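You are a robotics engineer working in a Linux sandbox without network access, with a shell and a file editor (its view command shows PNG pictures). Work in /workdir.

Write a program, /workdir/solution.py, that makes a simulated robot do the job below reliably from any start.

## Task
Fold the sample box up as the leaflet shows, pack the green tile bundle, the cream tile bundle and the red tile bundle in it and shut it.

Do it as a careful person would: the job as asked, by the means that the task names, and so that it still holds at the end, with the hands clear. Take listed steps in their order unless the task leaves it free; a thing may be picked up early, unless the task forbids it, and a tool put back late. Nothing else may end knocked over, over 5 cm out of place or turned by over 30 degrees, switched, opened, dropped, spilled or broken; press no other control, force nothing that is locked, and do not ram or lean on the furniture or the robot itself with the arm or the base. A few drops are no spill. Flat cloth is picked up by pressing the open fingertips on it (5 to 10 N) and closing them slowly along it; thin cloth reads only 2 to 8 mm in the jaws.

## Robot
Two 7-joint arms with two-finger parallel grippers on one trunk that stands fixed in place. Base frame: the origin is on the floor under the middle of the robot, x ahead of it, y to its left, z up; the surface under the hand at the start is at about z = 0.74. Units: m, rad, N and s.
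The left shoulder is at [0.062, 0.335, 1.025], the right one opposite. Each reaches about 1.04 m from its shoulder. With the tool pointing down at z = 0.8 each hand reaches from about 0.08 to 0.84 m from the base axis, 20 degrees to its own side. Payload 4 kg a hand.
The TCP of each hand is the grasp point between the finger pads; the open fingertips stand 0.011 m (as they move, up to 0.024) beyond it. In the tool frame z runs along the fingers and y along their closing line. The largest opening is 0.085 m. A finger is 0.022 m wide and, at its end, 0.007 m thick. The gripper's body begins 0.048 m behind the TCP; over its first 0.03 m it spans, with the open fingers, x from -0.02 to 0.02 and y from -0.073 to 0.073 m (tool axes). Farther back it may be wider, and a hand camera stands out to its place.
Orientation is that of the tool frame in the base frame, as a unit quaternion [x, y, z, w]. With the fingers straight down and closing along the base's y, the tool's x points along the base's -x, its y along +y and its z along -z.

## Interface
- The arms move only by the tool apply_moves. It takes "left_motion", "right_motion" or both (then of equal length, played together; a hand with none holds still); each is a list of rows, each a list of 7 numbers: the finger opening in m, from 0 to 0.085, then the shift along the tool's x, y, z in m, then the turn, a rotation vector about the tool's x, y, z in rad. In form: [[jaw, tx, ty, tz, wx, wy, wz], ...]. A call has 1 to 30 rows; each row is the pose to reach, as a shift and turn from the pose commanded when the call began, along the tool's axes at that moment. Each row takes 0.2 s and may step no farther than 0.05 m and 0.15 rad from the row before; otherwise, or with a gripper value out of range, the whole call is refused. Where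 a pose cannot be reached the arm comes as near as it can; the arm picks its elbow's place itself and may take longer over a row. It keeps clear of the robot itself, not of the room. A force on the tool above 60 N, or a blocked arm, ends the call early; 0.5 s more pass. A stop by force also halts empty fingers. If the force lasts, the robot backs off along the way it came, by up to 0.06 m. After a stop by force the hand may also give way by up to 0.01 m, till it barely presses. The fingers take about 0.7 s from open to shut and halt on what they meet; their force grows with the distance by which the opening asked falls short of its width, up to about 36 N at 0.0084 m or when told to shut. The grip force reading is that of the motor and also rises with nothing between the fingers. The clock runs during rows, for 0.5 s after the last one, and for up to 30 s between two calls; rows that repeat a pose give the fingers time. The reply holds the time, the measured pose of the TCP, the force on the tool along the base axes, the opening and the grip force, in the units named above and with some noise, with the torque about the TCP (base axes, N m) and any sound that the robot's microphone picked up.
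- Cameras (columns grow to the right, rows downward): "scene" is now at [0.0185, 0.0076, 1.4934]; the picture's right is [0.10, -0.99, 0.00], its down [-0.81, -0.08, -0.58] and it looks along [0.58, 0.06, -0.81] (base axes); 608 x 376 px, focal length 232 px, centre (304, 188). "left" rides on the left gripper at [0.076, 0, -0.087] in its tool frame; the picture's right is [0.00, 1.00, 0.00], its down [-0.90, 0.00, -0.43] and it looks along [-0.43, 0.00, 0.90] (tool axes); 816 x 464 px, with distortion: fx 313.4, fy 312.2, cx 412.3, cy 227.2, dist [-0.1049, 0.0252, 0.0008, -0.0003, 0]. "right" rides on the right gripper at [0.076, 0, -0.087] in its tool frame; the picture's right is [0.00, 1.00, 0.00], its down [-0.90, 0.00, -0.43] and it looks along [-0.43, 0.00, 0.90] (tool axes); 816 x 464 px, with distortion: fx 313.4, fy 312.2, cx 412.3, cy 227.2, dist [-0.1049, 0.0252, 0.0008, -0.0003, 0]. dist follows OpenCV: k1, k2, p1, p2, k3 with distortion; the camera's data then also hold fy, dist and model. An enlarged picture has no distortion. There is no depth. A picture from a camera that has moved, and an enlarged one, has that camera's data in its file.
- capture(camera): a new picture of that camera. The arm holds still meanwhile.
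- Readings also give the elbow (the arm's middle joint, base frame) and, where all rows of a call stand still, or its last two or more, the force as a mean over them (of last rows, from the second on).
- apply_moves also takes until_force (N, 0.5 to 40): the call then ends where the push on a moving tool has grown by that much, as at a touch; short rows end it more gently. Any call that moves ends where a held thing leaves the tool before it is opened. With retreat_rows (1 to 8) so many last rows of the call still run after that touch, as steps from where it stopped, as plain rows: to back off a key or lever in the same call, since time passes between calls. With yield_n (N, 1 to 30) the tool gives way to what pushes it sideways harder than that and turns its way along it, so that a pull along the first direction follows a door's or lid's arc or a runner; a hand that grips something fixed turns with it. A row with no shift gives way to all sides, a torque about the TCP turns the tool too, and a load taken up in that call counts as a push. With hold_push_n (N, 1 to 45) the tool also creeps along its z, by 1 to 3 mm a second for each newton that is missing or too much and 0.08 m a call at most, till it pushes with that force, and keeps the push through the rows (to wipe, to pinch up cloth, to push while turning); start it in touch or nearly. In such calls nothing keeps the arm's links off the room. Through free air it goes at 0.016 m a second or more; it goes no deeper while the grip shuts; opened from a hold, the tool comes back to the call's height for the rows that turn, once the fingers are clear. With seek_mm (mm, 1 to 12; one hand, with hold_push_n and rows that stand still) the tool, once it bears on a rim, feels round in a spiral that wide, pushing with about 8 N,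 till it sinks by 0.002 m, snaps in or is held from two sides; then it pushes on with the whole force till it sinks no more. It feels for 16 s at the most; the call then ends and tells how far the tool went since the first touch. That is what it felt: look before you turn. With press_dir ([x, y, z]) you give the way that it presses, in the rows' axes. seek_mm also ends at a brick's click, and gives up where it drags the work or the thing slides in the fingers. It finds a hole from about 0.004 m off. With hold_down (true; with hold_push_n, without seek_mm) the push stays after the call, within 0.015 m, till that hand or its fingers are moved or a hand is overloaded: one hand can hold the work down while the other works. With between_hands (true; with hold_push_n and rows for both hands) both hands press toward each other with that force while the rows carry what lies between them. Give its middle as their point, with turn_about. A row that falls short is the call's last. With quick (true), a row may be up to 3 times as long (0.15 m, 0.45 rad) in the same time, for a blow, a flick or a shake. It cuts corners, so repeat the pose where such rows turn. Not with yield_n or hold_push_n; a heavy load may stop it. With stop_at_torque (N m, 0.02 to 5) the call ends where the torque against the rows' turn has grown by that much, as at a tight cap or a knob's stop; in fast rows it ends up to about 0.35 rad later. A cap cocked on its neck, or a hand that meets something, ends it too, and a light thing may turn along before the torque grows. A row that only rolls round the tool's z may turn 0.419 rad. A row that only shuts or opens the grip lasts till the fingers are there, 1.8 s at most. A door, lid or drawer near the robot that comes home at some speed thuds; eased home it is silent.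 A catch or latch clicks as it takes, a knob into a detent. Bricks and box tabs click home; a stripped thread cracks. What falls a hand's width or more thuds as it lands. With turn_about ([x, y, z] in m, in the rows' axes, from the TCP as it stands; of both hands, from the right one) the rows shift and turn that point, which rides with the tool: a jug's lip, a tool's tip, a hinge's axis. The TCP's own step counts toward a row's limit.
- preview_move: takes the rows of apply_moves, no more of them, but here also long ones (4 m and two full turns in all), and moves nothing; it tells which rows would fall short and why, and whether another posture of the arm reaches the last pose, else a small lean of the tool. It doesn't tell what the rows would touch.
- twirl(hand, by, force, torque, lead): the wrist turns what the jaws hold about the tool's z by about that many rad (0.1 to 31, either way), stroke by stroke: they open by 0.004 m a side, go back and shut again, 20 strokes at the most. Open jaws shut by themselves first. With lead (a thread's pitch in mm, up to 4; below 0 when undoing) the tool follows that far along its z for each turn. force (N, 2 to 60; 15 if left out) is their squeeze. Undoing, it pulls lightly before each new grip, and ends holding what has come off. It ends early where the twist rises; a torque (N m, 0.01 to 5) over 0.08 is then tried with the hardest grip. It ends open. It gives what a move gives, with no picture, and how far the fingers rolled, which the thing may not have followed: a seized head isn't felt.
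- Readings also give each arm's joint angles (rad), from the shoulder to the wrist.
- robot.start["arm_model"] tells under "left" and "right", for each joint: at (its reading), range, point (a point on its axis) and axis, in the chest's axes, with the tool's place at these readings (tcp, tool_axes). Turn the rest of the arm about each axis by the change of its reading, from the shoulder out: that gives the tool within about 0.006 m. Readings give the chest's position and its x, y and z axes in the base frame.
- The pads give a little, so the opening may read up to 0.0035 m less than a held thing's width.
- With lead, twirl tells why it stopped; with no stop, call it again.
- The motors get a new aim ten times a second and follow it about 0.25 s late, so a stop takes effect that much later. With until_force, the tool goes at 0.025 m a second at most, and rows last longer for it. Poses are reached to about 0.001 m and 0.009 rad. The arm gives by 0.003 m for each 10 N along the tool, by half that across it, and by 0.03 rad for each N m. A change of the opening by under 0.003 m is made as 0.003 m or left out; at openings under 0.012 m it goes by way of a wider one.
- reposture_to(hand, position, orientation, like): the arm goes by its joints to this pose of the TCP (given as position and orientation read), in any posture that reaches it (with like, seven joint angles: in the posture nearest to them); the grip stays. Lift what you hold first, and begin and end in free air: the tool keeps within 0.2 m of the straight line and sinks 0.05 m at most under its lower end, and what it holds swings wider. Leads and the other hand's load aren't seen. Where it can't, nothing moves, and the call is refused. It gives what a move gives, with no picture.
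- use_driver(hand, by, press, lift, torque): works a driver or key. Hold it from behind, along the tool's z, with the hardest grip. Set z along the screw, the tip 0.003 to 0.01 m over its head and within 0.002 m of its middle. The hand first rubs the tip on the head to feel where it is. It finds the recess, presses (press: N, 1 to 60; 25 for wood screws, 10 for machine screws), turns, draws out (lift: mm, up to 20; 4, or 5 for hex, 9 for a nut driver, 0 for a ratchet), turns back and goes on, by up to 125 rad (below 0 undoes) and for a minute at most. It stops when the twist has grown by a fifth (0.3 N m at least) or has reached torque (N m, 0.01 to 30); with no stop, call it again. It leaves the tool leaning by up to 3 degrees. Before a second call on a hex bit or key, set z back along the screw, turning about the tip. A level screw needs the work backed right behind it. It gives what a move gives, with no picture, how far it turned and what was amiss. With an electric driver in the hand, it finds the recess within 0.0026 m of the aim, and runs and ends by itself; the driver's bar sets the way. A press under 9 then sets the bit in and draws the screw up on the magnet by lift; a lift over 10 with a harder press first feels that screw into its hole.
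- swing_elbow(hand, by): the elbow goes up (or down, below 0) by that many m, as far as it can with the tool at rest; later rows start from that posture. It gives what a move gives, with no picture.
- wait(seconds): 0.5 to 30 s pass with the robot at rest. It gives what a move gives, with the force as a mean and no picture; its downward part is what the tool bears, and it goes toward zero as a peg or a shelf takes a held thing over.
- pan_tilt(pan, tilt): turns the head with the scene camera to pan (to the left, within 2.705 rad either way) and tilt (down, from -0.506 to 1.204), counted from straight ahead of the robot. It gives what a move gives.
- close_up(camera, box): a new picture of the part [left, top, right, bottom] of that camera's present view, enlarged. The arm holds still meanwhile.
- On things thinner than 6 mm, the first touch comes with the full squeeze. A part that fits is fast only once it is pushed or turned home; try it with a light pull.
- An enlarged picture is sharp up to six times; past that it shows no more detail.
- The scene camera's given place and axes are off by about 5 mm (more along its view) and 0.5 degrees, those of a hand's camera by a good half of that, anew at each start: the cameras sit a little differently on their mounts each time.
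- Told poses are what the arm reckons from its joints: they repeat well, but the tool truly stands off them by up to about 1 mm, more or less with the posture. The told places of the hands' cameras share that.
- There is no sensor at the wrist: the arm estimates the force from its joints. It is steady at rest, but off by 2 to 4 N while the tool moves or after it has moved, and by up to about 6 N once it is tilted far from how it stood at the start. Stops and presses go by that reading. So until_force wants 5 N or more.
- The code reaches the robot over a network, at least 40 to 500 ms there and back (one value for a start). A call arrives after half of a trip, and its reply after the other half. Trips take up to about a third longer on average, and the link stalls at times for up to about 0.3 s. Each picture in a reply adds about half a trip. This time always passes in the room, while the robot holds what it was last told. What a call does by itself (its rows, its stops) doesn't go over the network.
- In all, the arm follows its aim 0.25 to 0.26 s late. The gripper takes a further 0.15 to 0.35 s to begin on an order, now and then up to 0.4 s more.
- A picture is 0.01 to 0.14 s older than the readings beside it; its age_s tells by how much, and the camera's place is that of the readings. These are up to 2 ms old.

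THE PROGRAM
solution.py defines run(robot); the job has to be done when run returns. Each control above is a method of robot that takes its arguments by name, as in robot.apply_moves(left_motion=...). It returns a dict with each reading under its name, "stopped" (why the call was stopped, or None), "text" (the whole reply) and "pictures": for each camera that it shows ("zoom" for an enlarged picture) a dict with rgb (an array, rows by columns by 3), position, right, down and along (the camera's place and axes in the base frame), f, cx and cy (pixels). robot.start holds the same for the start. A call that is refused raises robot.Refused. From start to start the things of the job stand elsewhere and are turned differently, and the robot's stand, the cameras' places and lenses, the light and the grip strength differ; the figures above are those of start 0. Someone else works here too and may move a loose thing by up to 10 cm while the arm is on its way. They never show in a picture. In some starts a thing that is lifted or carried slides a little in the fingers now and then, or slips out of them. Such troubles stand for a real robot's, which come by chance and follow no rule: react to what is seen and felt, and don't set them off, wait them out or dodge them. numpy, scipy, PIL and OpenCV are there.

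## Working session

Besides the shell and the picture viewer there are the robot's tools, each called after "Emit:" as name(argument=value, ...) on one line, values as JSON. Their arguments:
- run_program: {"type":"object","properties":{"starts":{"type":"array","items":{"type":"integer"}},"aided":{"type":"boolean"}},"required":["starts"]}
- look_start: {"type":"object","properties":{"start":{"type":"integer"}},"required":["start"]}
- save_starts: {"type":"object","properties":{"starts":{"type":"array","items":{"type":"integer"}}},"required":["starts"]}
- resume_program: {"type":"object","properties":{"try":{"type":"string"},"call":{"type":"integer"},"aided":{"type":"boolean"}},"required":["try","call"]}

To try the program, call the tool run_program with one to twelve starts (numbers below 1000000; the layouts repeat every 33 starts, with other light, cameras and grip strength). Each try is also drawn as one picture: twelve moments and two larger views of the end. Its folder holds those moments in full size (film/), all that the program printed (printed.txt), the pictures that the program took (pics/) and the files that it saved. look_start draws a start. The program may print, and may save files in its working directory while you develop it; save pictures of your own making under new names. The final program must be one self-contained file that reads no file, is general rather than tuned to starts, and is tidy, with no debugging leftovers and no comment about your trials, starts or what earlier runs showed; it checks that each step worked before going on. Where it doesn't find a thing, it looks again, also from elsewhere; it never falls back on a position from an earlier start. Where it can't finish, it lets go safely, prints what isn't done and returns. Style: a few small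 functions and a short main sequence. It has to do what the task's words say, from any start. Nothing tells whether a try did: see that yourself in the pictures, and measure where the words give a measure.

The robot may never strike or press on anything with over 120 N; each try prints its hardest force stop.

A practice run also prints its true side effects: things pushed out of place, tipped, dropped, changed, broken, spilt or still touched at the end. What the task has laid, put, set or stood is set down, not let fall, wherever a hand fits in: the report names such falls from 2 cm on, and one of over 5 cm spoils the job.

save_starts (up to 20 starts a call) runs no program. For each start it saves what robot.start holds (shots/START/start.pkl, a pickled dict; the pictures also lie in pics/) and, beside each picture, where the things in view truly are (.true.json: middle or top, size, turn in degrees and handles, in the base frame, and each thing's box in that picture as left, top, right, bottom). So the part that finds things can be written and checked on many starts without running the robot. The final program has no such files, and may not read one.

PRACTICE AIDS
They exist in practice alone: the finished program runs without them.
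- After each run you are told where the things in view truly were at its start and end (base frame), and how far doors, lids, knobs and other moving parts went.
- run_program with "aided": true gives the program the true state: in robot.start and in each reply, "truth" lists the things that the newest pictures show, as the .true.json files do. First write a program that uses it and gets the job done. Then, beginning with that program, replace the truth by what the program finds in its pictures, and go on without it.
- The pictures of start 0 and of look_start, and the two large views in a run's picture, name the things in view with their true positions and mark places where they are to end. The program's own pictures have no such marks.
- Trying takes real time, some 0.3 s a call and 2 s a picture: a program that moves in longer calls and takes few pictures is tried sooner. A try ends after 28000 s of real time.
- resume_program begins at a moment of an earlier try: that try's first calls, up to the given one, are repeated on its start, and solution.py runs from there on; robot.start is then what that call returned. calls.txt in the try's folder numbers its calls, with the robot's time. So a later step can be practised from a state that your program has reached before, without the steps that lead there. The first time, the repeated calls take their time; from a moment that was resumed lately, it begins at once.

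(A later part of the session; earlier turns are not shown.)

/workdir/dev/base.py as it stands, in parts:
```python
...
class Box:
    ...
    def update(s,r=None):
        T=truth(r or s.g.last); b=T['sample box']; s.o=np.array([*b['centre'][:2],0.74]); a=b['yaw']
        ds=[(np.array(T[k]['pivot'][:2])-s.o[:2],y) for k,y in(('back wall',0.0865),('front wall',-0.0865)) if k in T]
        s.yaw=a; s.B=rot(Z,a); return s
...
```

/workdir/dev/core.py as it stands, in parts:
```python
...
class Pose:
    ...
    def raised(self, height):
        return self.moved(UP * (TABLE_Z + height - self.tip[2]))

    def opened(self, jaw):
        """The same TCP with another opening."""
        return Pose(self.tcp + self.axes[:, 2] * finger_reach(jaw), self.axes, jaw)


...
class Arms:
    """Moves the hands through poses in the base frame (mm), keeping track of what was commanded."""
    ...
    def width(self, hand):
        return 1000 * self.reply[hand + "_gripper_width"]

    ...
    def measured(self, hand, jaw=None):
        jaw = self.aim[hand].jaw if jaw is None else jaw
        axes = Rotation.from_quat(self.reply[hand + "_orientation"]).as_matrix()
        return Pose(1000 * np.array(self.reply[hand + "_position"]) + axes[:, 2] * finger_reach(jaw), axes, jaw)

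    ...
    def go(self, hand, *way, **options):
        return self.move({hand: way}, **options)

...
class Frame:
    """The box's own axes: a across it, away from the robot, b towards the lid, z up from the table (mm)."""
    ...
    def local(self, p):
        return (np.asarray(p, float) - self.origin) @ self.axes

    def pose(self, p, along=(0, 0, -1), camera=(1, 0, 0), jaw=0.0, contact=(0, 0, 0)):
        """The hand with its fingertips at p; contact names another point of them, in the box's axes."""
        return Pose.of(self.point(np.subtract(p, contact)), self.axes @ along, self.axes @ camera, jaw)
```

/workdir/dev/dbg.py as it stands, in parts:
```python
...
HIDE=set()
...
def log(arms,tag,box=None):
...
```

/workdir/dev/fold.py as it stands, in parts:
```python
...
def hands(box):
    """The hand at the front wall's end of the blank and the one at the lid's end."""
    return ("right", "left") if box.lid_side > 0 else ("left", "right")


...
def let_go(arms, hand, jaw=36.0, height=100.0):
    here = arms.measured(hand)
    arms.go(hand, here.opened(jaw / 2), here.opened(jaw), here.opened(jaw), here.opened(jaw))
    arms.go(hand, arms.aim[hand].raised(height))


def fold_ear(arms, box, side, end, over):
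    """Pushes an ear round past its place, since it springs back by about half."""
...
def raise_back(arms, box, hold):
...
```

```bash
cd /workdir; ls; ls dev runs | head -100; cat dev/core.py; cat dev/fold.py
```

```text
__pycache__
dev
pics
runs
shots
solution.py
start0
dev:
b.sh
base.py
chk.py
core.py
dbg.py
e1.py
e2.py
e3.py
e4.py
fake.py
fold.py
layouts.py
m1.py
m2.py
m3.py
util.py

runs:
002_start0
003_start0
004_start7
005_start7
007_start7
008_start7
009_start7
010_start7
011_start7
012_start7
013_start7
014_start7
015_start7
016_start7
017_start7
018_start7
019_start7
020_start7
021_start7
022_start7
023_start7
024_start7
025_start7
026_start7
027_start7
028_start7
029_start7
import re

import cv2
import numpy as np
from scipy.spatial.transform import Rotation

UP = np.array([0.0, 0.0, 1.0])
TOOL_DOWN = np.diag([1.0, -1.0, -1.0])
SIDE = {"left": 1, "right": -1}
SHOULDER = {h: np.array([62.0, 335.0 * s, 1025.0]) for h, s in SIDE.items()}
TABLE_Z = 740.0
OPEN = 85.0


class Trouble(Exception):
    """A step that could not be done."""


def unit(v):
    v = np.asarray(v, float)
    return v / np.linalg.norm(v)


def sin(deg):
    return np.sin(np.radians(deg))


def cos(deg):
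    return np.cos(np.radians(deg))


def tan(deg):
    return np.tan(np.radians(deg))


def finger_reach(jaw):
    """How far the fingertips stand beyond the TCP at an opening."""
    return np.sqrt(57.5 ** 2 - (jaw / 2 - 5.5) ** 2) - 33.2


class Pose:
    """A hand: the point between its fingertips, its axes and its opening."""

    def __init__(self, tip, axes, jaw):
        self.tip, self.axes, self.jaw = np.asarray(tip, float), axes, float(jaw)

    @classmethod
    def of(cls, tip, along, camera, jaw=0.0):
        z = unit(along)
        x = unit(camera - z * np.dot(camera, z))
        return cls(tip, np.column_stack([x, np.cross(z, x), z]), jaw)

    @property
    def tcp(self):
        return self.tip - self.axes[:, 2] * finger_reach(self.jaw)

    def moved(self, by):
        return Pose(self.tip + by, self.axes, self.jaw)

    def back(self, by):
        return self.moved(-by * self.axes[:, 2])

    def raised(self, height):
        return self.moved(UP * (TABLE_Z + height - self.tip[2]))

    def opened(self, jaw):
        """The same TCP with another opening."""
        return Pose(self.tcp + self.axes[:, 2] * finger_reach(jaw), self.axes, jaw)


def lean_and_spin(axes, near):
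    """Axes as a lean from straight down and a spin about the vertical, taken nearest to a given spin."""
    pivot = np.cross(-UP, axes[:, 2])
    size = np.linalg.norm(pivot)
    lean = pivot * (np.arctan2(size, -axes[2, 2]) / size if size > 1e-9 else 0.0)
    x = Rotation.from_rotvec(-lean).apply(axes[:, 0])
    return np.array([lean[0], lean[1], near + (np.arctan2(x[1], x[0]) - near + np.pi) % (2 * np.pi) - np.pi])


def axes_from(turn):
    return (Rotation.from_rotvec([turn[0], turn[1], 0]) * Rotation.from_rotvec([0, 0, turn[2]])).as_matrix() @ TOOL_DOWN


class Arms:
    """Moves the hands through poses in the base frame (mm), keeping track of what was commanded."""

    def __init__(self, robot):
        self.robot, self.reply = robot, robot.start
        self.aim, self.spin, self.press = {}, {}, {}
        for hand in SIDE:
            self.aim[hand] = self.measured(hand, min(OPEN, self.width(hand)))
            reach = self.aim[hand].tip - SHOULDER[hand]
            self.spin[hand] = np.arctan2(reach[1], reach[0]) - SIDE[hand] * self.reply[hand + "_joint angles"][6]

    def width(self, hand):
        return 1000 * self.reply[hand + "_gripper_width"]

    def force(self, hand):
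        return np.array(self.reply[hand + "_force"])

    def measured(self, hand, jaw=None):
        jaw = self.aim[hand].jaw if jaw is None else jaw
        axes = Rotation.from_quat(self.reply[hand + "_orientation"]).as_matrix()
        return Pose(1000 * np.array(self.reply[hand + "_position"]) + axes[:, 2] * finger_reach(jaw), axes, jaw)

    def rows(self, hand, way, step, turn):
        """Cuts a way into short rows; the hand spins the way round that its wrist allows."""
        here, rows = self.aim[hand], []
        start = lean_and_spin(here.axes, self.spin[hand])
        for goal in way:
            end = lean_and_spin(goal.axes, -0.45 * SIDE[hand])
            angle = 1.06 * np.linalg.norm(end - start)
            count = max(1, int(np.ceil(max((np.linalg.norm(goal.tcp - here.tcp) + 12 * angle) / step, angle / turn) - 1e-6)))
            for k in np.arange(1, count + 1) / count:
                between = start + k * (end - start)
                jaw = here.jaw + k * (goal.jaw - here.jaw)
                rows.append((Pose(here.tip + k * (goal.tip - here.tip), axes_from(between), jaw), between[2]))
            here, start = goal, end
        return rows

    def send(self, rows, **options):
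        for hand, part in rows.items():
            base = self.aim[hand]
            options[hand + "_motion"] = [
                [pose.jaw / 1000, *(base.axes.T @ (pose.tcp - base.tcp) / 1000).tolist(),
                 *Rotation.from_matrix(base.axes.T @ pose.axes).as_rotvec().tolist()] for pose, _ in part]
        self.reply = self.robot.apply_moves(**options)
        for hand, part in rows.items():
            self.aim[hand], self.spin[hand] = part[-1]
        stopped = self.reply["stopped"]
        short = [hand for hand in rows if hand + " hand out of reach" in self.reply["text"]]
        if stopped:
            for hand in SIDE:
                self.aim[hand] = self.measured(hand)
        if stopped or short: DEBUG(self)
        for hand in short:
            if np.linalg.norm(self.measured(hand).tip - self.aim[hand].tip) > 3:
                self.aim[hand] = self.measured(hand)
                raise Trouble(f"the {hand} hand can't reach its place")
        return stopped

    def move(self, ways, step=45.0, turn=0.145, carrying=False, **options):
        """Plays the ways of one or both hands together; returns why it stopped early, if it did."""
        rows = {hand: self.rows(hand, way, step, turn) for hand, way in ways.items()}
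        count = max(map(len, rows.values()))
        rows = {hand: part + part[-1:] * (count - len(part)) for hand, part in rows.items()}
        first = 0
        while first < count:
            last = min(count, first + 30)
            for hand, part in rows.items():
                swing = [Rotation.from_matrix(self.aim[hand].axes.T @ p.axes).magnitude() for p, _ in part[first:last]]
                last = min([last] + [first + k for k, angle in enumerate(swing) if angle > 2.7])
            aims = dict(self.aim)
            stopped = self.send({hand: part[first:last] for hand, part in rows.items()}, **options)
            if stopped and "left the tool" in stopped and not carrying:
                first += int(re.search(r"row (\d+)", self.reply["text"]).group(1))
                rest = {hand: [pose for pose, _ in part[min(first, count - 1):]] for hand, part in rows.items()}
                return self.move({**{hand: [aim] for hand, aim in aims.items()}, **rest}, step, turn, **options)
            if stopped:
                return stopped
            first = last
        return None

    def go(self, hand, *way, **options):
        return self.move({hand: way}, **options)

    def wait(self, seconds):
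        self.reply = self.robot.wait(seconds=seconds)


class Frame:
    """The box's own axes: a across it, away from the robot, b towards the lid, z up from the table (mm)."""

    def __init__(self, x, y, heading):
        self.place = np.array([x, y, heading], float)
        b = np.array([np.cos(heading), np.sin(heading), 0.0])
        self.lid_side = 1 if b[1] > 0 else -1
        self.axes = np.column_stack([self.lid_side * np.cross(b, UP), b, UP])
        self.origin = np.array([x, y, TABLE_Z])

    def point(self, p):
        return self.origin + np.asarray(p, float) @ self.axes.T

    def shifted(self, by):
        return Frame(*self.point(by)[:2], self.place[2])

    def local(self, p):
        return (np.asarray(p, float) - self.origin) @ self.axes

    def pose(self, p, along=(0, 0, -1), camera=(1, 0, 0), jaw=0.0, contact=(0, 0, 0)):
        """The hand with its fingertips at p; contact names another point of them, in the box's axes."""
        return Pose.of(self.point(np.subtract(p, contact)), self.axes @ along, self.axes @ camera, jaw)


# The blank, in mm from the middle of its floor, to the middle of the card's thickness.
A, B = np.eye(3)[:2]
HALF = 1.4
SIDE_HINGE, EAR_HINGE, END_HINGE = 81.5, 83.2, 86.5
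WALL, EAR = 51.3, 58.0


def hands(box):
    """The hand at the front wall's end of the blank and the one at the lid's end."""
    return ("right", "left") if box.lid_side > 0 else ("left", "right")


def rising(out, angle):
    """The way a panel points that lay along `out` and has been folded up by an angle."""
    return out * cos(angle) + UP * sin(angle)


def lift_clear(arms, *names, height=110.0):
    arms.move({hand: [arms.aim[hand].raised(max(height, arms.aim[hand].tip[2] - TABLE_Z))] for hand in names})


def slide_blank(arms, start, goal, sides):
    """Takes the flat blank from one place to another with a fingertip in a corner at each end."""
    def fingers(box, gap, z):
        front, back = hands(box)
        return {front: box.pose([sides[0] * (85.5 + gap), -153 - gap, z], camera=B),
                back: box.pose([sides[1] * (80 + gap), 305 + gap, z], camera=-B)}

    def through(*places, **options):
        arms.move({hand: [fingers(*place)[hand] for place in places] for hand in SIDE}, **options)

    through((start, 16, 70), (start, 16, 8))
    through((start, 16, -0.7), (start, 0, -0.7), step=6)
    through(*[(Frame(*(start.place + k * (goal.place - start.place))), 0, -0.7) for k in np.linspace(0.1, 1, 10)], step=8)
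    through((goal, 6, 0), (goal, 8, 70), step=25)


def press(arms, hand, box, spot, along=-UP, camera=A, depth=12.0):
    """Holds the card down with a fingertip; the arm gives outwards under load, so it aims inwards."""
    touch = box.pose([*spot, 2 * HALF], along, camera)
    arms.go(hand, touch.raised(max(80.0, arms.aim[hand].tip[2] - TABLE_Z)), touch.raised(10))
    inwards = unit((SHOULDER[hand] - touch.tip) * [1, 1, 0])
    arms.go(hand, touch, touch.moved(depth * (0.37 * inwards - UP)), step=4)


def release(arms, hand, height=90.0):
    here = arms.measured(hand)
    arms.go(hand, here.moved(2 * UP), here.moved(10 * UP), step=3)
    arms.go(hand, here.raised(height))


def feel(arms, hand, pose, way, reach=14.0):
    """Goes to a pose and on along a way till something holds the finger back; returns how far it got."""
    for beyond in np.arange(1.0, reach, 3.0):
        arms.go(hand, pose.moved(beyond * way), step=5)
        got = np.dot(arms.measured(hand).tip - pose.tip, way)
        print('feel',beyond,round(got,2),arms.force(hand))
        if got < beyond - 2.0:
            return got
    raise Trouble("the card is not where it should be")


def ramp(box, out, edge, angle):
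    """A slanting finger whose flank carries a panel's edge, and whose tip pushes the panel once that is steep."""
    slant, lean = (0.42, 0.42) if out @ A < 0 else (0.2, 0.62)
    along = unit(-slant * out - lean * B - UP)
    flank = unit(-out - along * np.dot(-out, along))
    tip = edge - 16 * rising(out, max(angle, 90 - np.degrees(np.arctan(slant)))) - 2.5 * rising(out, angle)
    return box.pose(tip - 11 * flank, along, A)


def side_ramp(box, side, angle):
    out = side * A
    return ramp(box, out, out * SIDE_HINGE + 50 * B + HALF * UP + WALL * rising(out, angle), angle)


def start_far_side(arms, box):
    """Holds the far side down and lifts the rest of the blank, so that the far side stays raised a little."""
    front, back = hands(box)
    press(arms, front, box, (104, -30), camera=unit(A - 0.5 * B))
    log(arms, 'pressed')

    def lifting(angle):
        edge = A * SIDE_HINGE + 50 * B + HALF * UP + 2 * SIDE_HINGE * rising(-A, angle) + WALL * rising(-A, 1.27 * angle)
        return ramp(box, -A, edge, 1.27 * angle)

    ready = lifting(0).moved(box.axes @ (-16 * A))
    arms.go(back, ready.raised(100), ready)
    box = box.shifted(A * (feel(arms, back, lifting(0), box.axes @ A) + 2.5))
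    print(box.place)
    arms.go(back, *map(lifting, np.arange(2.5, 56, 2.5)))
    log(arms, 'up')
    arms.wait(4)
    arms.go(back, *map(lifting, np.arange(52, 7, -4)), lifting(4).moved(box.axes @ (-8 * A)), ready.moved(box.axes @ (-6 * A)))
    log(arms, 'down')
    release(arms, front)
    log(arms, 'released')
    return box


def fold_side(arms, box, side, start):
    back = hands(box)[1]
    first = side_ramp(box, side, start)
    ready = first.moved(box.axes @ (20 * side * A))
    if np.linalg.norm(ready.tip - arms.aim[back].tip) > 30:
        lift_clear(arms, back)
        arms.go(back, ready.raised(110), ready.raised(30))
    arms.go(back, ready)
    if side < 0:
        box = box.shifted(A * (feel(arms, back, first.moved(box.axes @ (-6 * A)), box.axes @ A, 28) - 3.5))
    arms.go(back, side_ramp(box, side, start), step=6)
    arms.go(back, *[side_ramp(box, side, angle) for angle in np.linspace(start + 4, 155 if side < 0 else 158, 36)])
    log(arms, 'over')
    arms.wait(12)
    arms.go(back, *[side_ramp(box, side, angle) for angle in np.arange(150, 69, -10)], side_ramp(box, side, 70).moved(box.axes @ (6 * side * A)))
    lift_clear(arms, back)
    log(arms, 'side')
    return box


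def fold_sides(arms, box):
    front, back = hands(box)
    box = start_far_side(arms, box)
    press(arms, front, box, (0, -50), camera=unit(A - 0.5 * B))
    box = fold_side(arms, box, -1, 0)
    fold_side(arms, box, 1, 14)
    release(arms, front, 110)
    arms.go(front, box.pose([0, -160, 110]))
    return box


def side_grip(box, side, angle=90.0):
    """The hand that pinches a side and holds it at an angle."""
    up = rising(side * A, angle)
    return box.pose(side * SIDE_HINGE * A + 50 * B + 18 * up, unit(-0.25 * B - up), B)


def hold_side(arms, box, side):
    """Takes a side between the fingers, which stands it upright and holds the box."""
    back = hands(box)[1]
    grip = side_grip(box, side)
    around = grip.opened(44).moved(box.axes @ (2 * side * A))
    arms.go(back, around.raised(100), around)
    arms.go(back, grip.opened(28), grip.opened(14), grip, grip, grip, grip.moved(-2 * UP))
    log(arms, f"held {arms.width(back):.1f}")
    return grip


def let_go(arms, hand, jaw=36.0, height=100.0):
    here = arms.measured(hand)
    arms.go(hand, here.opened(jaw / 2), here.opened(jaw), here.opened(jaw), here.opened(jaw))
    arms.go(hand, arms.aim[hand].raised(height))


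def fold_ear(arms, box, side, end, over):
    """Pushes an ear round past its place, since it springs back by about half."""
    hand = hands(box)[end > 0]
    out, ahead = side * A, end * B

    def pushing(angle, away=0.0):
        along = ahead * cos(angle) - out * sin(angle)
        normal = out * cos(angle) + ahead * sin(angle)
        half = 11 * abs(normal @ A) + 10 * abs(normal @ B) + HALF
        hinge = out * SIDE_HINGE + ahead * EAR_HINGE
        return box.pose(hinge + 38 * along + (half + away) * normal + 18 * UP, unit(-0.35 * ahead - UP), A)

    arms.go(hand, pushing(-35, 8).raised(100), pushing(-35, 8))
    arms.go(hand, *map(pushing, np.linspace(-25, over, 17)))
    arms.wait(10)
    log(arms, 'ear over')
    arms.go(hand, *map(pushing, np.arange(over - 15, 79, -15)), pushing(70, 6))
    lift_clear(arms, hand, height=100)
    log(arms, 'ear')


def straddling(box, inner, tilt, jaw):
    """The hand leaning back over the front wall, with its inner fingertip at a point (b, z)."""
    across = B * cos(tilt) + UP * sin(tilt)
    return box.pose(np.r_[0, inner] - across * jaw / 2, B * sin(tilt) - UP * cos(tilt), A, jaw)


def scooping(box, end, length, angle, lift=0.0, a=0.0):
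    """A flat-lying finger under the free edge of the panels that reach out from one end of the floor."""
    out = end * B
    along, top = -rising(out, 30), rising(out, 120)
    edge = a * A + out * END_HINGE + lift * UP + length * rising(out, angle)
    return box.pose(edge - 17 * rising(out, max(angle, 30)) + 7 * along - 12.5 * top, along, A)


def swing_up(arms, box, end, length, held, height, a):
    """One hand lifts the box till the other gets under an end of it, sets it down, and the other swings that end up."""
    hand, holder = hands(box)[::-1] if end > 0 else hands(box)
    arms.go(holder, held, held.moved(height * UP), step=8)
    log(arms, 'lifted')
    under = scooping(box, end, length, 0, 44, a)
    ready = under.moved(box.axes @ (45 * end * B))
    arms.go(hand, ready.raised(110), ready)
    arms.go(hand, under, step=10)
    lifts = np.linspace(44, -2, 11)
    angles = np.degrees(np.arcsin((44 - lifts) / length))
    arms.move({holder: [held.moved(np.interp(lift, [-2, 44], [-2, height]) * UP) for lift in lifts],
               hand: [scooping(box, end, length, angle, lift, a) for angle, lift in zip(angles, lifts)]})
    log(arms, 'lowered')
    arms.go(hand, *[scooping(box, end, length, angle, 0, a * min(1, (86 - angle) / 40)) for angle in np.linspace(angles[-1], 86, 24)])
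    log(arms, 'raised')


def fold_front(arms, box):
    """Raises the front wall and rolls the inner wall over it, till its tabs are in their slots."""
    front, back = hands(box)
    swing_up(arms, box, -1, 106.5, side_grip(box, -1, 82), 64, -45)
    arms.go(back, side_grip(box, -1).moved(-2 * UP), turn=0.06)
    for part in (range(0, 31, 15), range(45, 91, 15)):
        arms.go(front, *[straddling(box, (-89 + 34 * sin(a), 54 + 23 * cos(a)), 58 - a / 6, min(47, 15 + 0.7 * a)) for a in part], step=4)
        log(arms, 'top')
    for droop in range(10, 61, 10):
        reach = np.interp(droop, [20, 60], [26, 42])
        inner = np.array([-79.6, 52.5]) + reach * np.array([cos(droop), -sin(droop)]) + HALF * np.array([sin(droop), cos(droop)])
        tilt = np.interp(droop, [0, 60], [42, 0])
        arms.go(front, straddling(box, inner, tilt, (inner[0] + 87.9) / cos(tilt)), step=4)
        if droop % 30 == 0: log(arms, f"droop{droop} w{arms.width(front):.1f}")
    for jaw, z in ((30, 7), (26, 7), (22, 7.5), (18, 8), (14, 8.5), (11, 8.5), (0, 8)):
        arms.go(front, straddling(box, (max(jaw, 10) / 2 + jaw / 2 - 87.9, z), 0, jaw), step=4)
        log(arms, f"jaw{jaw} w{arms.width(front):.1f} g{arms.reply[front + '_grip_force']:.0f}")
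    return arms.aim[front]


def raise_back(arms, box, hold):
    front, back = hands(box)
    swing_up(arms, box, 1, 257.5, hold, 60, 0)
    arms.go(back, scooping(box, 1, 257.5, 90))
    arms.wait(10)
    log(arms, 'held')
    arms.go(back, *[scooping(box, 1, 257.5, a) for a in range(86, 29, -4)], scooping(box, 1, 300, 25))
    log(arms, 'let go')
    arms.wait(15)
    log(arms, 'later')
```

```bash
cd /workdir; cat dev/dbg.py; echo ------; cat dev/m2.py; echo ------; cat dev/m3.py; echo ------; cat dev/b.sh; echo -----; tail -30 runs/029_start7/calls.txt; tail -40 runs/029_start7/printed.txt
```

```text
import json, sys
np.set_printoptions(precision=1, suppress=True, linewidth=200)
SH={'right side':'RS','left side':'LS','front wall':'FW','wall top':'WT','inner wall':'IW','back wall':'BW','lid':'LID','lid flap':'FL','right lid wing':'RW','left lid wing':'LW','right front ear':'RFE','left front ear':'LFE','right back ear':'RBE','left back ear':'LBE'}
def truth(r): return {t['name'].replace('sample box ',''):t for t in r.get('truth',[])}
HIDE=set()
def ang(r): return ' '.join(f'{SH[k]}={t["now"]:.0f}' for k,t in sorted(truth(r).items()) if 'now' in t and SH[k] not in HIDE and abs(t['now'])>1.4)
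def notes(r):
    keys=('time_s','left_','right_','chest','head','left joints','right joints')
    return ' | '.join(l for l in r['text'].split('\n') if not l.startswith(keys))
def DEBUG(arms): print('   !',round(arms.reply['time_s']),notes(arms.reply)[:230])
def true_frame(r):
    T=truth(r); b=T['sample box']; c=np.array(b['centre'][:2])*1000; h=np.radians(b['yaw'])
    L={'back wall':(0,86.5),'front wall':(0,-86.5),'left side':(-81.5,0),'right side':(81.5,0)}
    P=[(0,0)]; Q=[c]
    for k,p in L.items():
        if k in T: P.append(p); Q.append(np.array(T[k]['pivot'][:2])*1000)
    P=np.array(P,float); Q=np.array(Q)
    if len(P)>2:
        p=P-P.mean(0); q=Q-Q.mean(0); h2=np.arctan2((p[:,0]*q[:,1]-p[:,1]*q[:,0]).sum(),(p*q).sum())
        h=h+np.clip((h2-h+np.pi)%(2*np.pi)-np.pi,-0.009,0.009)
    R=np.array([[np.cos(h),-np.sin(h)],[np.sin(h),np.cos(h)]]); c=(Q-P@R.T).mean(0)
    return Frame(c[0],c[1],(h+np.pi/2+np.pi)%(2*np.pi)-np.pi)
def log(arms,tag,box=None):
    r=arms.reply; T=truth(r); s=f"{r['time_s']:.0f} {tag}: {ang(r)}"
    if 'sample box' in T:
        f=true_frame(r); s+=f" @({f.place[0]:.0f},{f.place[1]:.0f},{np.degrees(f.place[2]):.1f})"
        if T['sample box']['tilt']: s+=f" tilt {T['sample box']['tilt']}"
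    s+=f" Fl{np.round(arms.force('left')).astype(int)} Fr{np.round(arms.force('right')).astype(int)}"
    n=notes(r)
    if n: s+=' ['+n[:100]+']'
    print(s)
def snap(arms,cam='scene',box=None):
    r=arms.robot.capture(camera=cam) if box is None else arms.robot.close_up(camera=cam,box=box)
    arms.reply=dict(arms.reply,truth=r.get('truth',[])); return r
------
def run(robot):
    arms=Arms(robot); box=true_frame(robot.start); front,back=hands(box)
    goal=Frame(388+90,-70*box.lid_side,box.lid_side*np.pi/2)
    mid=Frame(box.place[0],*goal.place[1:])
    slide_blank(arms,box,mid,(1,-1))
    slide_blank(arms,mid,goal,(1,1))
    box=fold_sides(arms,goal); print(box.place); log(arms,'end')
    T=truth(arms.reply)
    if min(T['left side']['now'],T['right side']['now'])<60: return
    hold_side(arms,box,1); fold_ear(arms,box,1,-1,142); let_go(arms,back)
    grip=hold_side(arms,box,-1); fold_ear(arms,box,-1,-1,142)
    hold=fold_front(arms,box,grip)
    if arms.width(front)>14: return
    let_go(arms,front,40,60); log(arms,'free'); arms.go(front,hold.opened(40)); arms.go(front,hold.opened(20),hold,hold,hold)
    let_go(arms,back)
    fold_ear(arms,box,1,1,146); fold_ear(arms,box,-1,1,146)
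    raise_back(arms,box,hold)
------
def run(robot):
    arms=Arms(robot); box=Frame(480.6,70,-np.pi/2); front,back=hands(box); HIDE.update(['LBE','RBE'])
    arms.aim[back]=arms.measured(back,0); arms.aim[front]=arms.measured(front,0)
    arms.go(back,side_grip(box,-1).moved(-2*UP))
    fold_ear(arms,box,-1,-1,148)
    hold=fold_front(arms,box)
    let_go(arms,front,40,70); log(arms,'free')
    if truth(arms.reply)['inner wall']['now']<85 or truth(arms.reply)['wall top']['now']<80: return
    hold=box.pose([0,-83,20]); HIDE.clear(); HIDE.update(['FW','WT','IW','LFE','RFE'])
    arms.go(front,hold.opened(40)); arms.go(front,hold.opened(20),hold,hold,hold)
    let_go(arms,back); log(arms,'held')
    fold_ear(arms,box,1,1,150); fold_ear(arms,box,-1,1,146)
    raise_back(arms,box,hold)
------
#!/bin/bash
cd /workdir/dev; cat core.py dbg.py fold.py $@ > ../solution.py; python -m py_compile ../solution.py
-----
55 165.3 s apply_moves
56 167.2 s apply_moves
57 171.4 s apply_moves
58 182.2 s wait
59 183.9 s apply_moves
60 185.1 s apply_moves
61 187.9 s apply_moves
62 190.3 s apply_moves
63 192.1 s apply_moves
64 195.0 s apply_moves
65 200.6 s apply_moves
66 202.0 s apply_moves
67 204.2 s apply_moves
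68 206.7 s apply_moves
69 208.4 s apply_moves
70 209.9 s apply_moves
71 211.1 s apply_moves
72 212.3 s apply_moves
73 214.0 s apply_moves
74 215.1 s apply_moves
75 216.6 s apply_moves
76 219.8 s apply_moves
77 220.8 s apply_moves
78 222.3 s apply_moves
79 223.9 s apply_moves
80 225.4 s apply_moves
81 227.1 s apply_moves
82 228.5 s apply_moves
83 230.4 s apply_moves
84 231.6 s apply_moves
182 ear over: LFE=82 LS=88 RFE=143 RS=90 @(481,70,-90.0) Fl[-1  0  0] Fr[ 1 -1  7]
185 ear: LFE=82 LS=88 RFE=84 RS=90 @(481,70,-90.0) Fl[ 0 -1 -1] Fr[ 1 -1  6]
188 lifted: LFE=82 LS=87 RFE=84 RS=64 @(476,71,-89.7) tilt 18 Fl[ 0  0 -1] Fr[ 0 -1 -1]
195 lowered: FW=16 IW=7 LFE=82 LS=87 RFE=84 RS=82 WT=8 @(480,70,-90.3) Fl[-2  0 -4] Fr[ 1 -2  9]
201 raised: FW=84 IW=3 LFE=89 LS=83 RFE=88 RS=82 WT=4 @(481,69,-90.7) Fl[-2  0 -3] Fr[ 0 -1  9]
204 top: FW=91 IW=12 LFE=91 LS=83 RFE=91 RS=90 WT=18 @(481,69,-90.7) Fl[0 3 0] Fr[ 0 -2  9]
207 top: FW=91 IW=10 LFE=98 LS=87 RFE=94 RS=90 WT=75 @(481,69,-90.7) Fl[-1  3  3] Fr[ 0 -2  9]
211 droop30 w38.0: FW=89 IW=14 LFE=92 LS=90 RFE=90 RS=90 WT=97 @(481,69,-90.5) Fl[-1  0  4] Fr[ 0 -2  9]
215 droop60 w30.7: FW=90 IW=48 LFE=90 LS=90 RFE=90 RS=90 WT=98 @(481,70,-90.5) Fl[-1  0  6] Fr[ 0 -2  9]
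217 jaw30 w30.7 g2: FW=90 IW=55 LFE=90 LS=90 RFE=90 RS=90 WT=98 @(481,70,-90.3) Fl[ 1 -1  4] Fr[ 0 -2  9]
   ! 220 stopped in row 1 (left hand): the held thing left the tool; the commanded pose is now the measured one
221 jaw26 w26.8 g2: FW=89 IW=63 LFE=90 LS=90 RFE=90 RS=90 WT=96 @(480,70,-90.0) Fl[-1  0 -1] Fr[0 0 3]
222 jaw22 w25.2 g9: FW=89 IW=65 LFE=90 LS=90 RFE=90 RS=90 WT=95 @(480,71,-89.7) Fl[-2 -3 -1] Fr[1 1 3]
224 jaw18 w23.1 g13: FW=89 IW=74 LFE=90 LS=90 RFE=90 RS=90 WT=89 @(481,72,-89.5) Fl[-2 -4 -1] Fr[1 1 3]
225 jaw14 w19.5 g12: FW=89 IW=87 LFE=90 LS=90 RFE=90 RS=90 WT=80 @(481,72,-89.3) Fl[-1 -4 -1] Fr[1 2 4]
227 jaw11 w14.0 g7: FW=89 IW=103 LFE=90 LS=90 RFE=90 RS=90 WT=71 @(481,72,-89.7) Fl[-1 -3 -1] Fr[1 3 4]
228 jaw0 w9.1 g22: FW=90 IW=110 LFE=90 LS=90 RFE=90 RS=90 WT=71 @(481,71,-89.8) Fl[1 0 4] Fr[2 2 3]
232 free: FW=90 IW=100 LFE=90 LS=90 RFE=90 RS=90 WT=79 @(480,70,-90.3) Fl[-1  1 -2] Fr[0 0 4]
```

```bash
cd /workdir; cat > dev/m4.py <<'EOF'
def run(robot):
    arms=Arms(robot); box=Frame(480.6,70,-np.pi/2); front,back=hands(box)
    arms.aim[back]=arms.measured(back,0)
    top=box.pose([0,-82,54])
    arms.go(front,top.raised(72)); arms.go(front,top.raised(60))
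    for z in (54,51,48,45):
        arms.go(front,top.raised(z),step=3); log(arms,f'press {z} at {box.local(arms.measured(front).tip)}')
    arms.go(front,top.raised(70),step=6); log(arms,'free')
    hold=box.pose([0,-83,20]); HIDE.update(['LFE','RFE'])
    arms.go(front,hold.opened(40).raised(70),hold.opened(40)); arms.go(front,hold.opened(20),hold,hold,hold)
    let_go(arms,back); log(arms,f'held {arms.width(front)}')
    HIDE.update(['FW','WT','IW'])
    fold_ear(arms,box,1,1,150); fold_ear(arms,box,-1,1,146)
    raise_back(arms,box,hold)
EOF
dev/b.sh m4.py; ls runs/029_start7 runs/029_start7/film; ls start0 start0/pics
```

```text
runs/029_start7:
calls.txt
film
film.png
printed.txt
solution.py

runs/029_start7/film:
00_162s.png
01_171s.png
02_171s.png
03_182s.png
04_192s.png
05_192s.png
06_204s.png
07_204s.png
08_215s.png
09_227s.png
10_227s.png
11_232s.png
start0:
pics

start0/pics:
000_left.json
000_left.png
000_right.json
000_right.png
000_scene.json
000_scene.png
```

Emit:
resume_program(try="029_start7", call=84, aided=true)

```text
start 7: the program ran to its end; ended at 336 s after 30 calls; force stops 0; side effects: sb box front is still touched; sb box inner is still touched; picture: runs/030_start7/film.png
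truly, at the start (base frame, m): sample box middle [0.57, 0.118, 0.741], turned 177.0 degrees; green tile bundle middle [0.436, 0.445, 0.749], turned -169.0 degrees; sample box inside top [0.57, 0.116, 0.743], turned 177.0 degrees; cream tile bundle middle [0.699, 0.339, 0.749], turned 15.0 degrees; red tile bundle middle [0.713, -0.296, 0.749], turned 161.0 degrees; sample box lid middle [0.558, -0.101, 0.741], turned to 0.0 degrees (shut 90.0, open 0.0); sample box right lid wing middle [0.461, -0.099, 0.741], turned to 0.0 degrees (shut 90.0, open 0.0); sample box lid flap middle [0.552, -0.204, 0.741], turned to 0.0 degrees (shut 90.0, open 0.0); sample box left lid wing middle [0.654, -0.11, 0.741], turned to 0.0 degrees (shut 90.0, open 0.0); sample box back wall middle [0.564, 0.006, 0.741], turned to -0.0 degrees (shut 90.0, open 0.0); sample box right back ear middle [0.457, 0.012, 0.741], turned to 0.0 degrees (shut 90.0, open 0.0); sample box left back ear middle [0.671, 0.0, 0.741], turned to 0.0 degrees (shut 90.0, open 0.0); sample box inner wall middle [0.579, 0.287, 0.741], turned to -0.0 degrees (shut 90.0, open 0.0); sample box right front ear middle [0.469, 0.236, 0.741], turned to -0.0 degrees (shut 90.0, open 0.0); sample box wall top middle [0.578, 0.259, 0.741], turned to -0.0 degrees (shut 90.0, open 0.0); sample box front wall middle [0.576, 0.23, 0.741], turned to -0.0 degrees (shut 90.0, open 0.0)
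truly, at the end (base frame, m): sample box middle [0.481, 0.07, 0.742], turned -180.0 degrees; green tile bundle middle [0.436, 0.445, 0.749], turned -169.0 degrees; sample box inside top [0.481, 0.068, 0.743], turned -180.0 degrees; cream tile bundle middle [0.699, 0.339, 0.749], turned 15.0 degrees; red tile bundle middle [0.713, -0.296, 0.749], turned 161.0 degrees; sample box wall top middle [0.481, 0.153, 0.793], turned to 86.6 degrees (shut 90.0, open 0.0); sample box inner wall middle [0.481, 0.15, 0.768], turned to 93.9 degrees (shut 90.0, open 0.0); sample box front wall middle [0.481, 0.157, 0.767], turned to 89.5 degrees (shut 90.0, open 0.0); sample box left front ear middle [0.533, 0.153, 0.767], turned to 89.6 degrees (shut 90.0, open 0.0); sample box right front ear middle [0.429, 0.153, 0.767], turned to 89.6 degrees (shut 90.0, open 0.0); sample box lid flap middle [0.482, -0.215, 0.868], turned to 1.4 degrees (shut 90.0, open 0.0); sample box left side middle [0.563, 0.07, 0.767], turned to 89.6 degrees (shut 90.0, open 0.0); sample box right side middle [0.399, 0.07, 0.767], turned to 89.8 degrees (shut 90.0, open 0.0); sample box lid middle [0.481, -0.128, 0.813], turned to -1.1 degrees (shut 90.0, open 0.0); sample box left back ear middle [0.534, -0.015, 0.767], turned to 86.2 degrees (shut 90.0, open 0.0); sample box right lid wing middle [0.385, -0.131, 0.815], turned to 0.0 degrees (shut 90.0, open 0.0)
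truly, parts that move: sample box lid turns from 90 (shut) to 0 (open) degrees: 0 at the start, -1.1 to 11.6 on the way, -1.1 at the end; sample box right lid wing turns from 90 (shut) to 0 (open) degrees: 0 at the start, 0 to 0 on the way, 0 at the end; sample box lid flap turns from 90 (shut) to 0 (open) degrees: 0 at the start, 0 to 2.2 on the way, 1.4 at the end; sample box left lid wing turns from 90 (shut) to 0 (open) degrees: 0 at the start, 0 to 1.2 on the way, 1.1 at the end; sample box back wall turns from 90 (shut) to 0 (open) degrees: -0 at the start, -1.7 to 0.6 on the way, -1.7 at the end; sample box right back ear turns from 90 (shut) to 0 (open) degrees: 0 at the start, -23.1 to 143.3 on the way, 85.2 at the end; sample box left back ear turns from 90 (shut) to 0 (open) degrees: 0 at the start, -13 to 145.6 on the way, 86.2 at the end; sample box inner wall turns from 90 (shut) to 0 (open) degrees: -0 at the start, -0 to 109.5 on the way, 93.9 at the end
235 press 54 at [  0.7 -82.4  54. ]: FW=90 IW=98 LBE=-13 LFE=90 LS=90 RBE=-23 RFE=90 RS=90 WT=81 @(480,70,-90.3) Fl[ 0 -1  2] Fr[ 1 -1  4] [heard: click, click]
236 press 51 at [  0.5 -82.5  53.8]: FW=90 IW=98 LBE=-13 LFE=90 LS=90 RBE=-23 RFE=90 RS=90 WT=81 @(480,70,-90.3) Fl[0 0 6] Fr[ 1 -1  3]
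237 press 48 at [  0.6 -81.8  53.6]: FW=90 IW=98 LBE=-13 LFE=90 LS=90 RBE=-23 RFE=90 RS=90 WT=81 @(480,70,-90.3) Fl[-2  1 12] Fr[1 0 3]
238 press 45 at [  0.6 -81.2  53.2]: FW=90 IW=93 LBE=-13 LFE=90 LS=90 RBE=-23 RFE=90 RS=90 WT=86 @(480,70,-90.3) Fl[-5  2 16] Fr[ 1 -2  4]
240 free: FW=90 IW=93 LBE=-13 LFE=90 LS=90 RBE=-23 RFE=90 RS=90 WT=86 @(480,70,-90.0) Fl[ 0 -1  0] Fr[ 0 -1  3]
247 held 9.6: FW=90 IW=94 LBE=-13 LS=90 RBE=-23 RS=90 WT=86 @(480,70,-90.0) Fl[2 0 1] Fr[1 0 0]
266 ear over: LBE=145 LS=90 RBE=-23 RS=90 @(481,70,-89.8) Fl[0 0 0] Fr[ 0 -1  1]
269 ear: LBE=86 LS=90 RS=90 @(481,70,-90.0) Fl[ 0 -2  0] Fr[-1  0  0]
286 ear over: LBE=86 LS=90 RBE=143 RS=90 @(481,70,-90.0) Fl[-1  0  1] Fr[ 3  1 -1]
289 ear: LBE=86 LS=90 RBE=84 RS=90 @(481,70,-90.0) Fl[0 0 0] Fr[2 0 2]
291 lifted: BW=-2 LBE=86 LS=90 RBE=84 RS=90 @(481,70,-90.0) Fl[ 0 -1  0] Fr[1 0 1]
299 lowered: LS=90 LID=5 RS=90 @(481,70,-89.9) Fl[-3  0  4] Fr[ 1 -1  0]
304 raised: LS=90 LID=12 FL=2 RS=90 @(482,70,-89.9) tilt 1 Fl[-2  0  5] Fr[ 1 -1  1]
316 held: LS=90 LID=10 FL=2 RS=90 @(482,70,-89.9) tilt 1 Fl[-2  0  5] Fr[ 2 -1  2]
320 let go: LBE=86 LS=90 RBE=86 RS=90 @(481,70,-89.9) Fl[0 0 2] Fr[2 0 2]
336 later: LBE=86 LS=90 RBE=85 RS=90 @(481,70,-89.9) Fl[0 0 1] Fr[2 0 2]
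```

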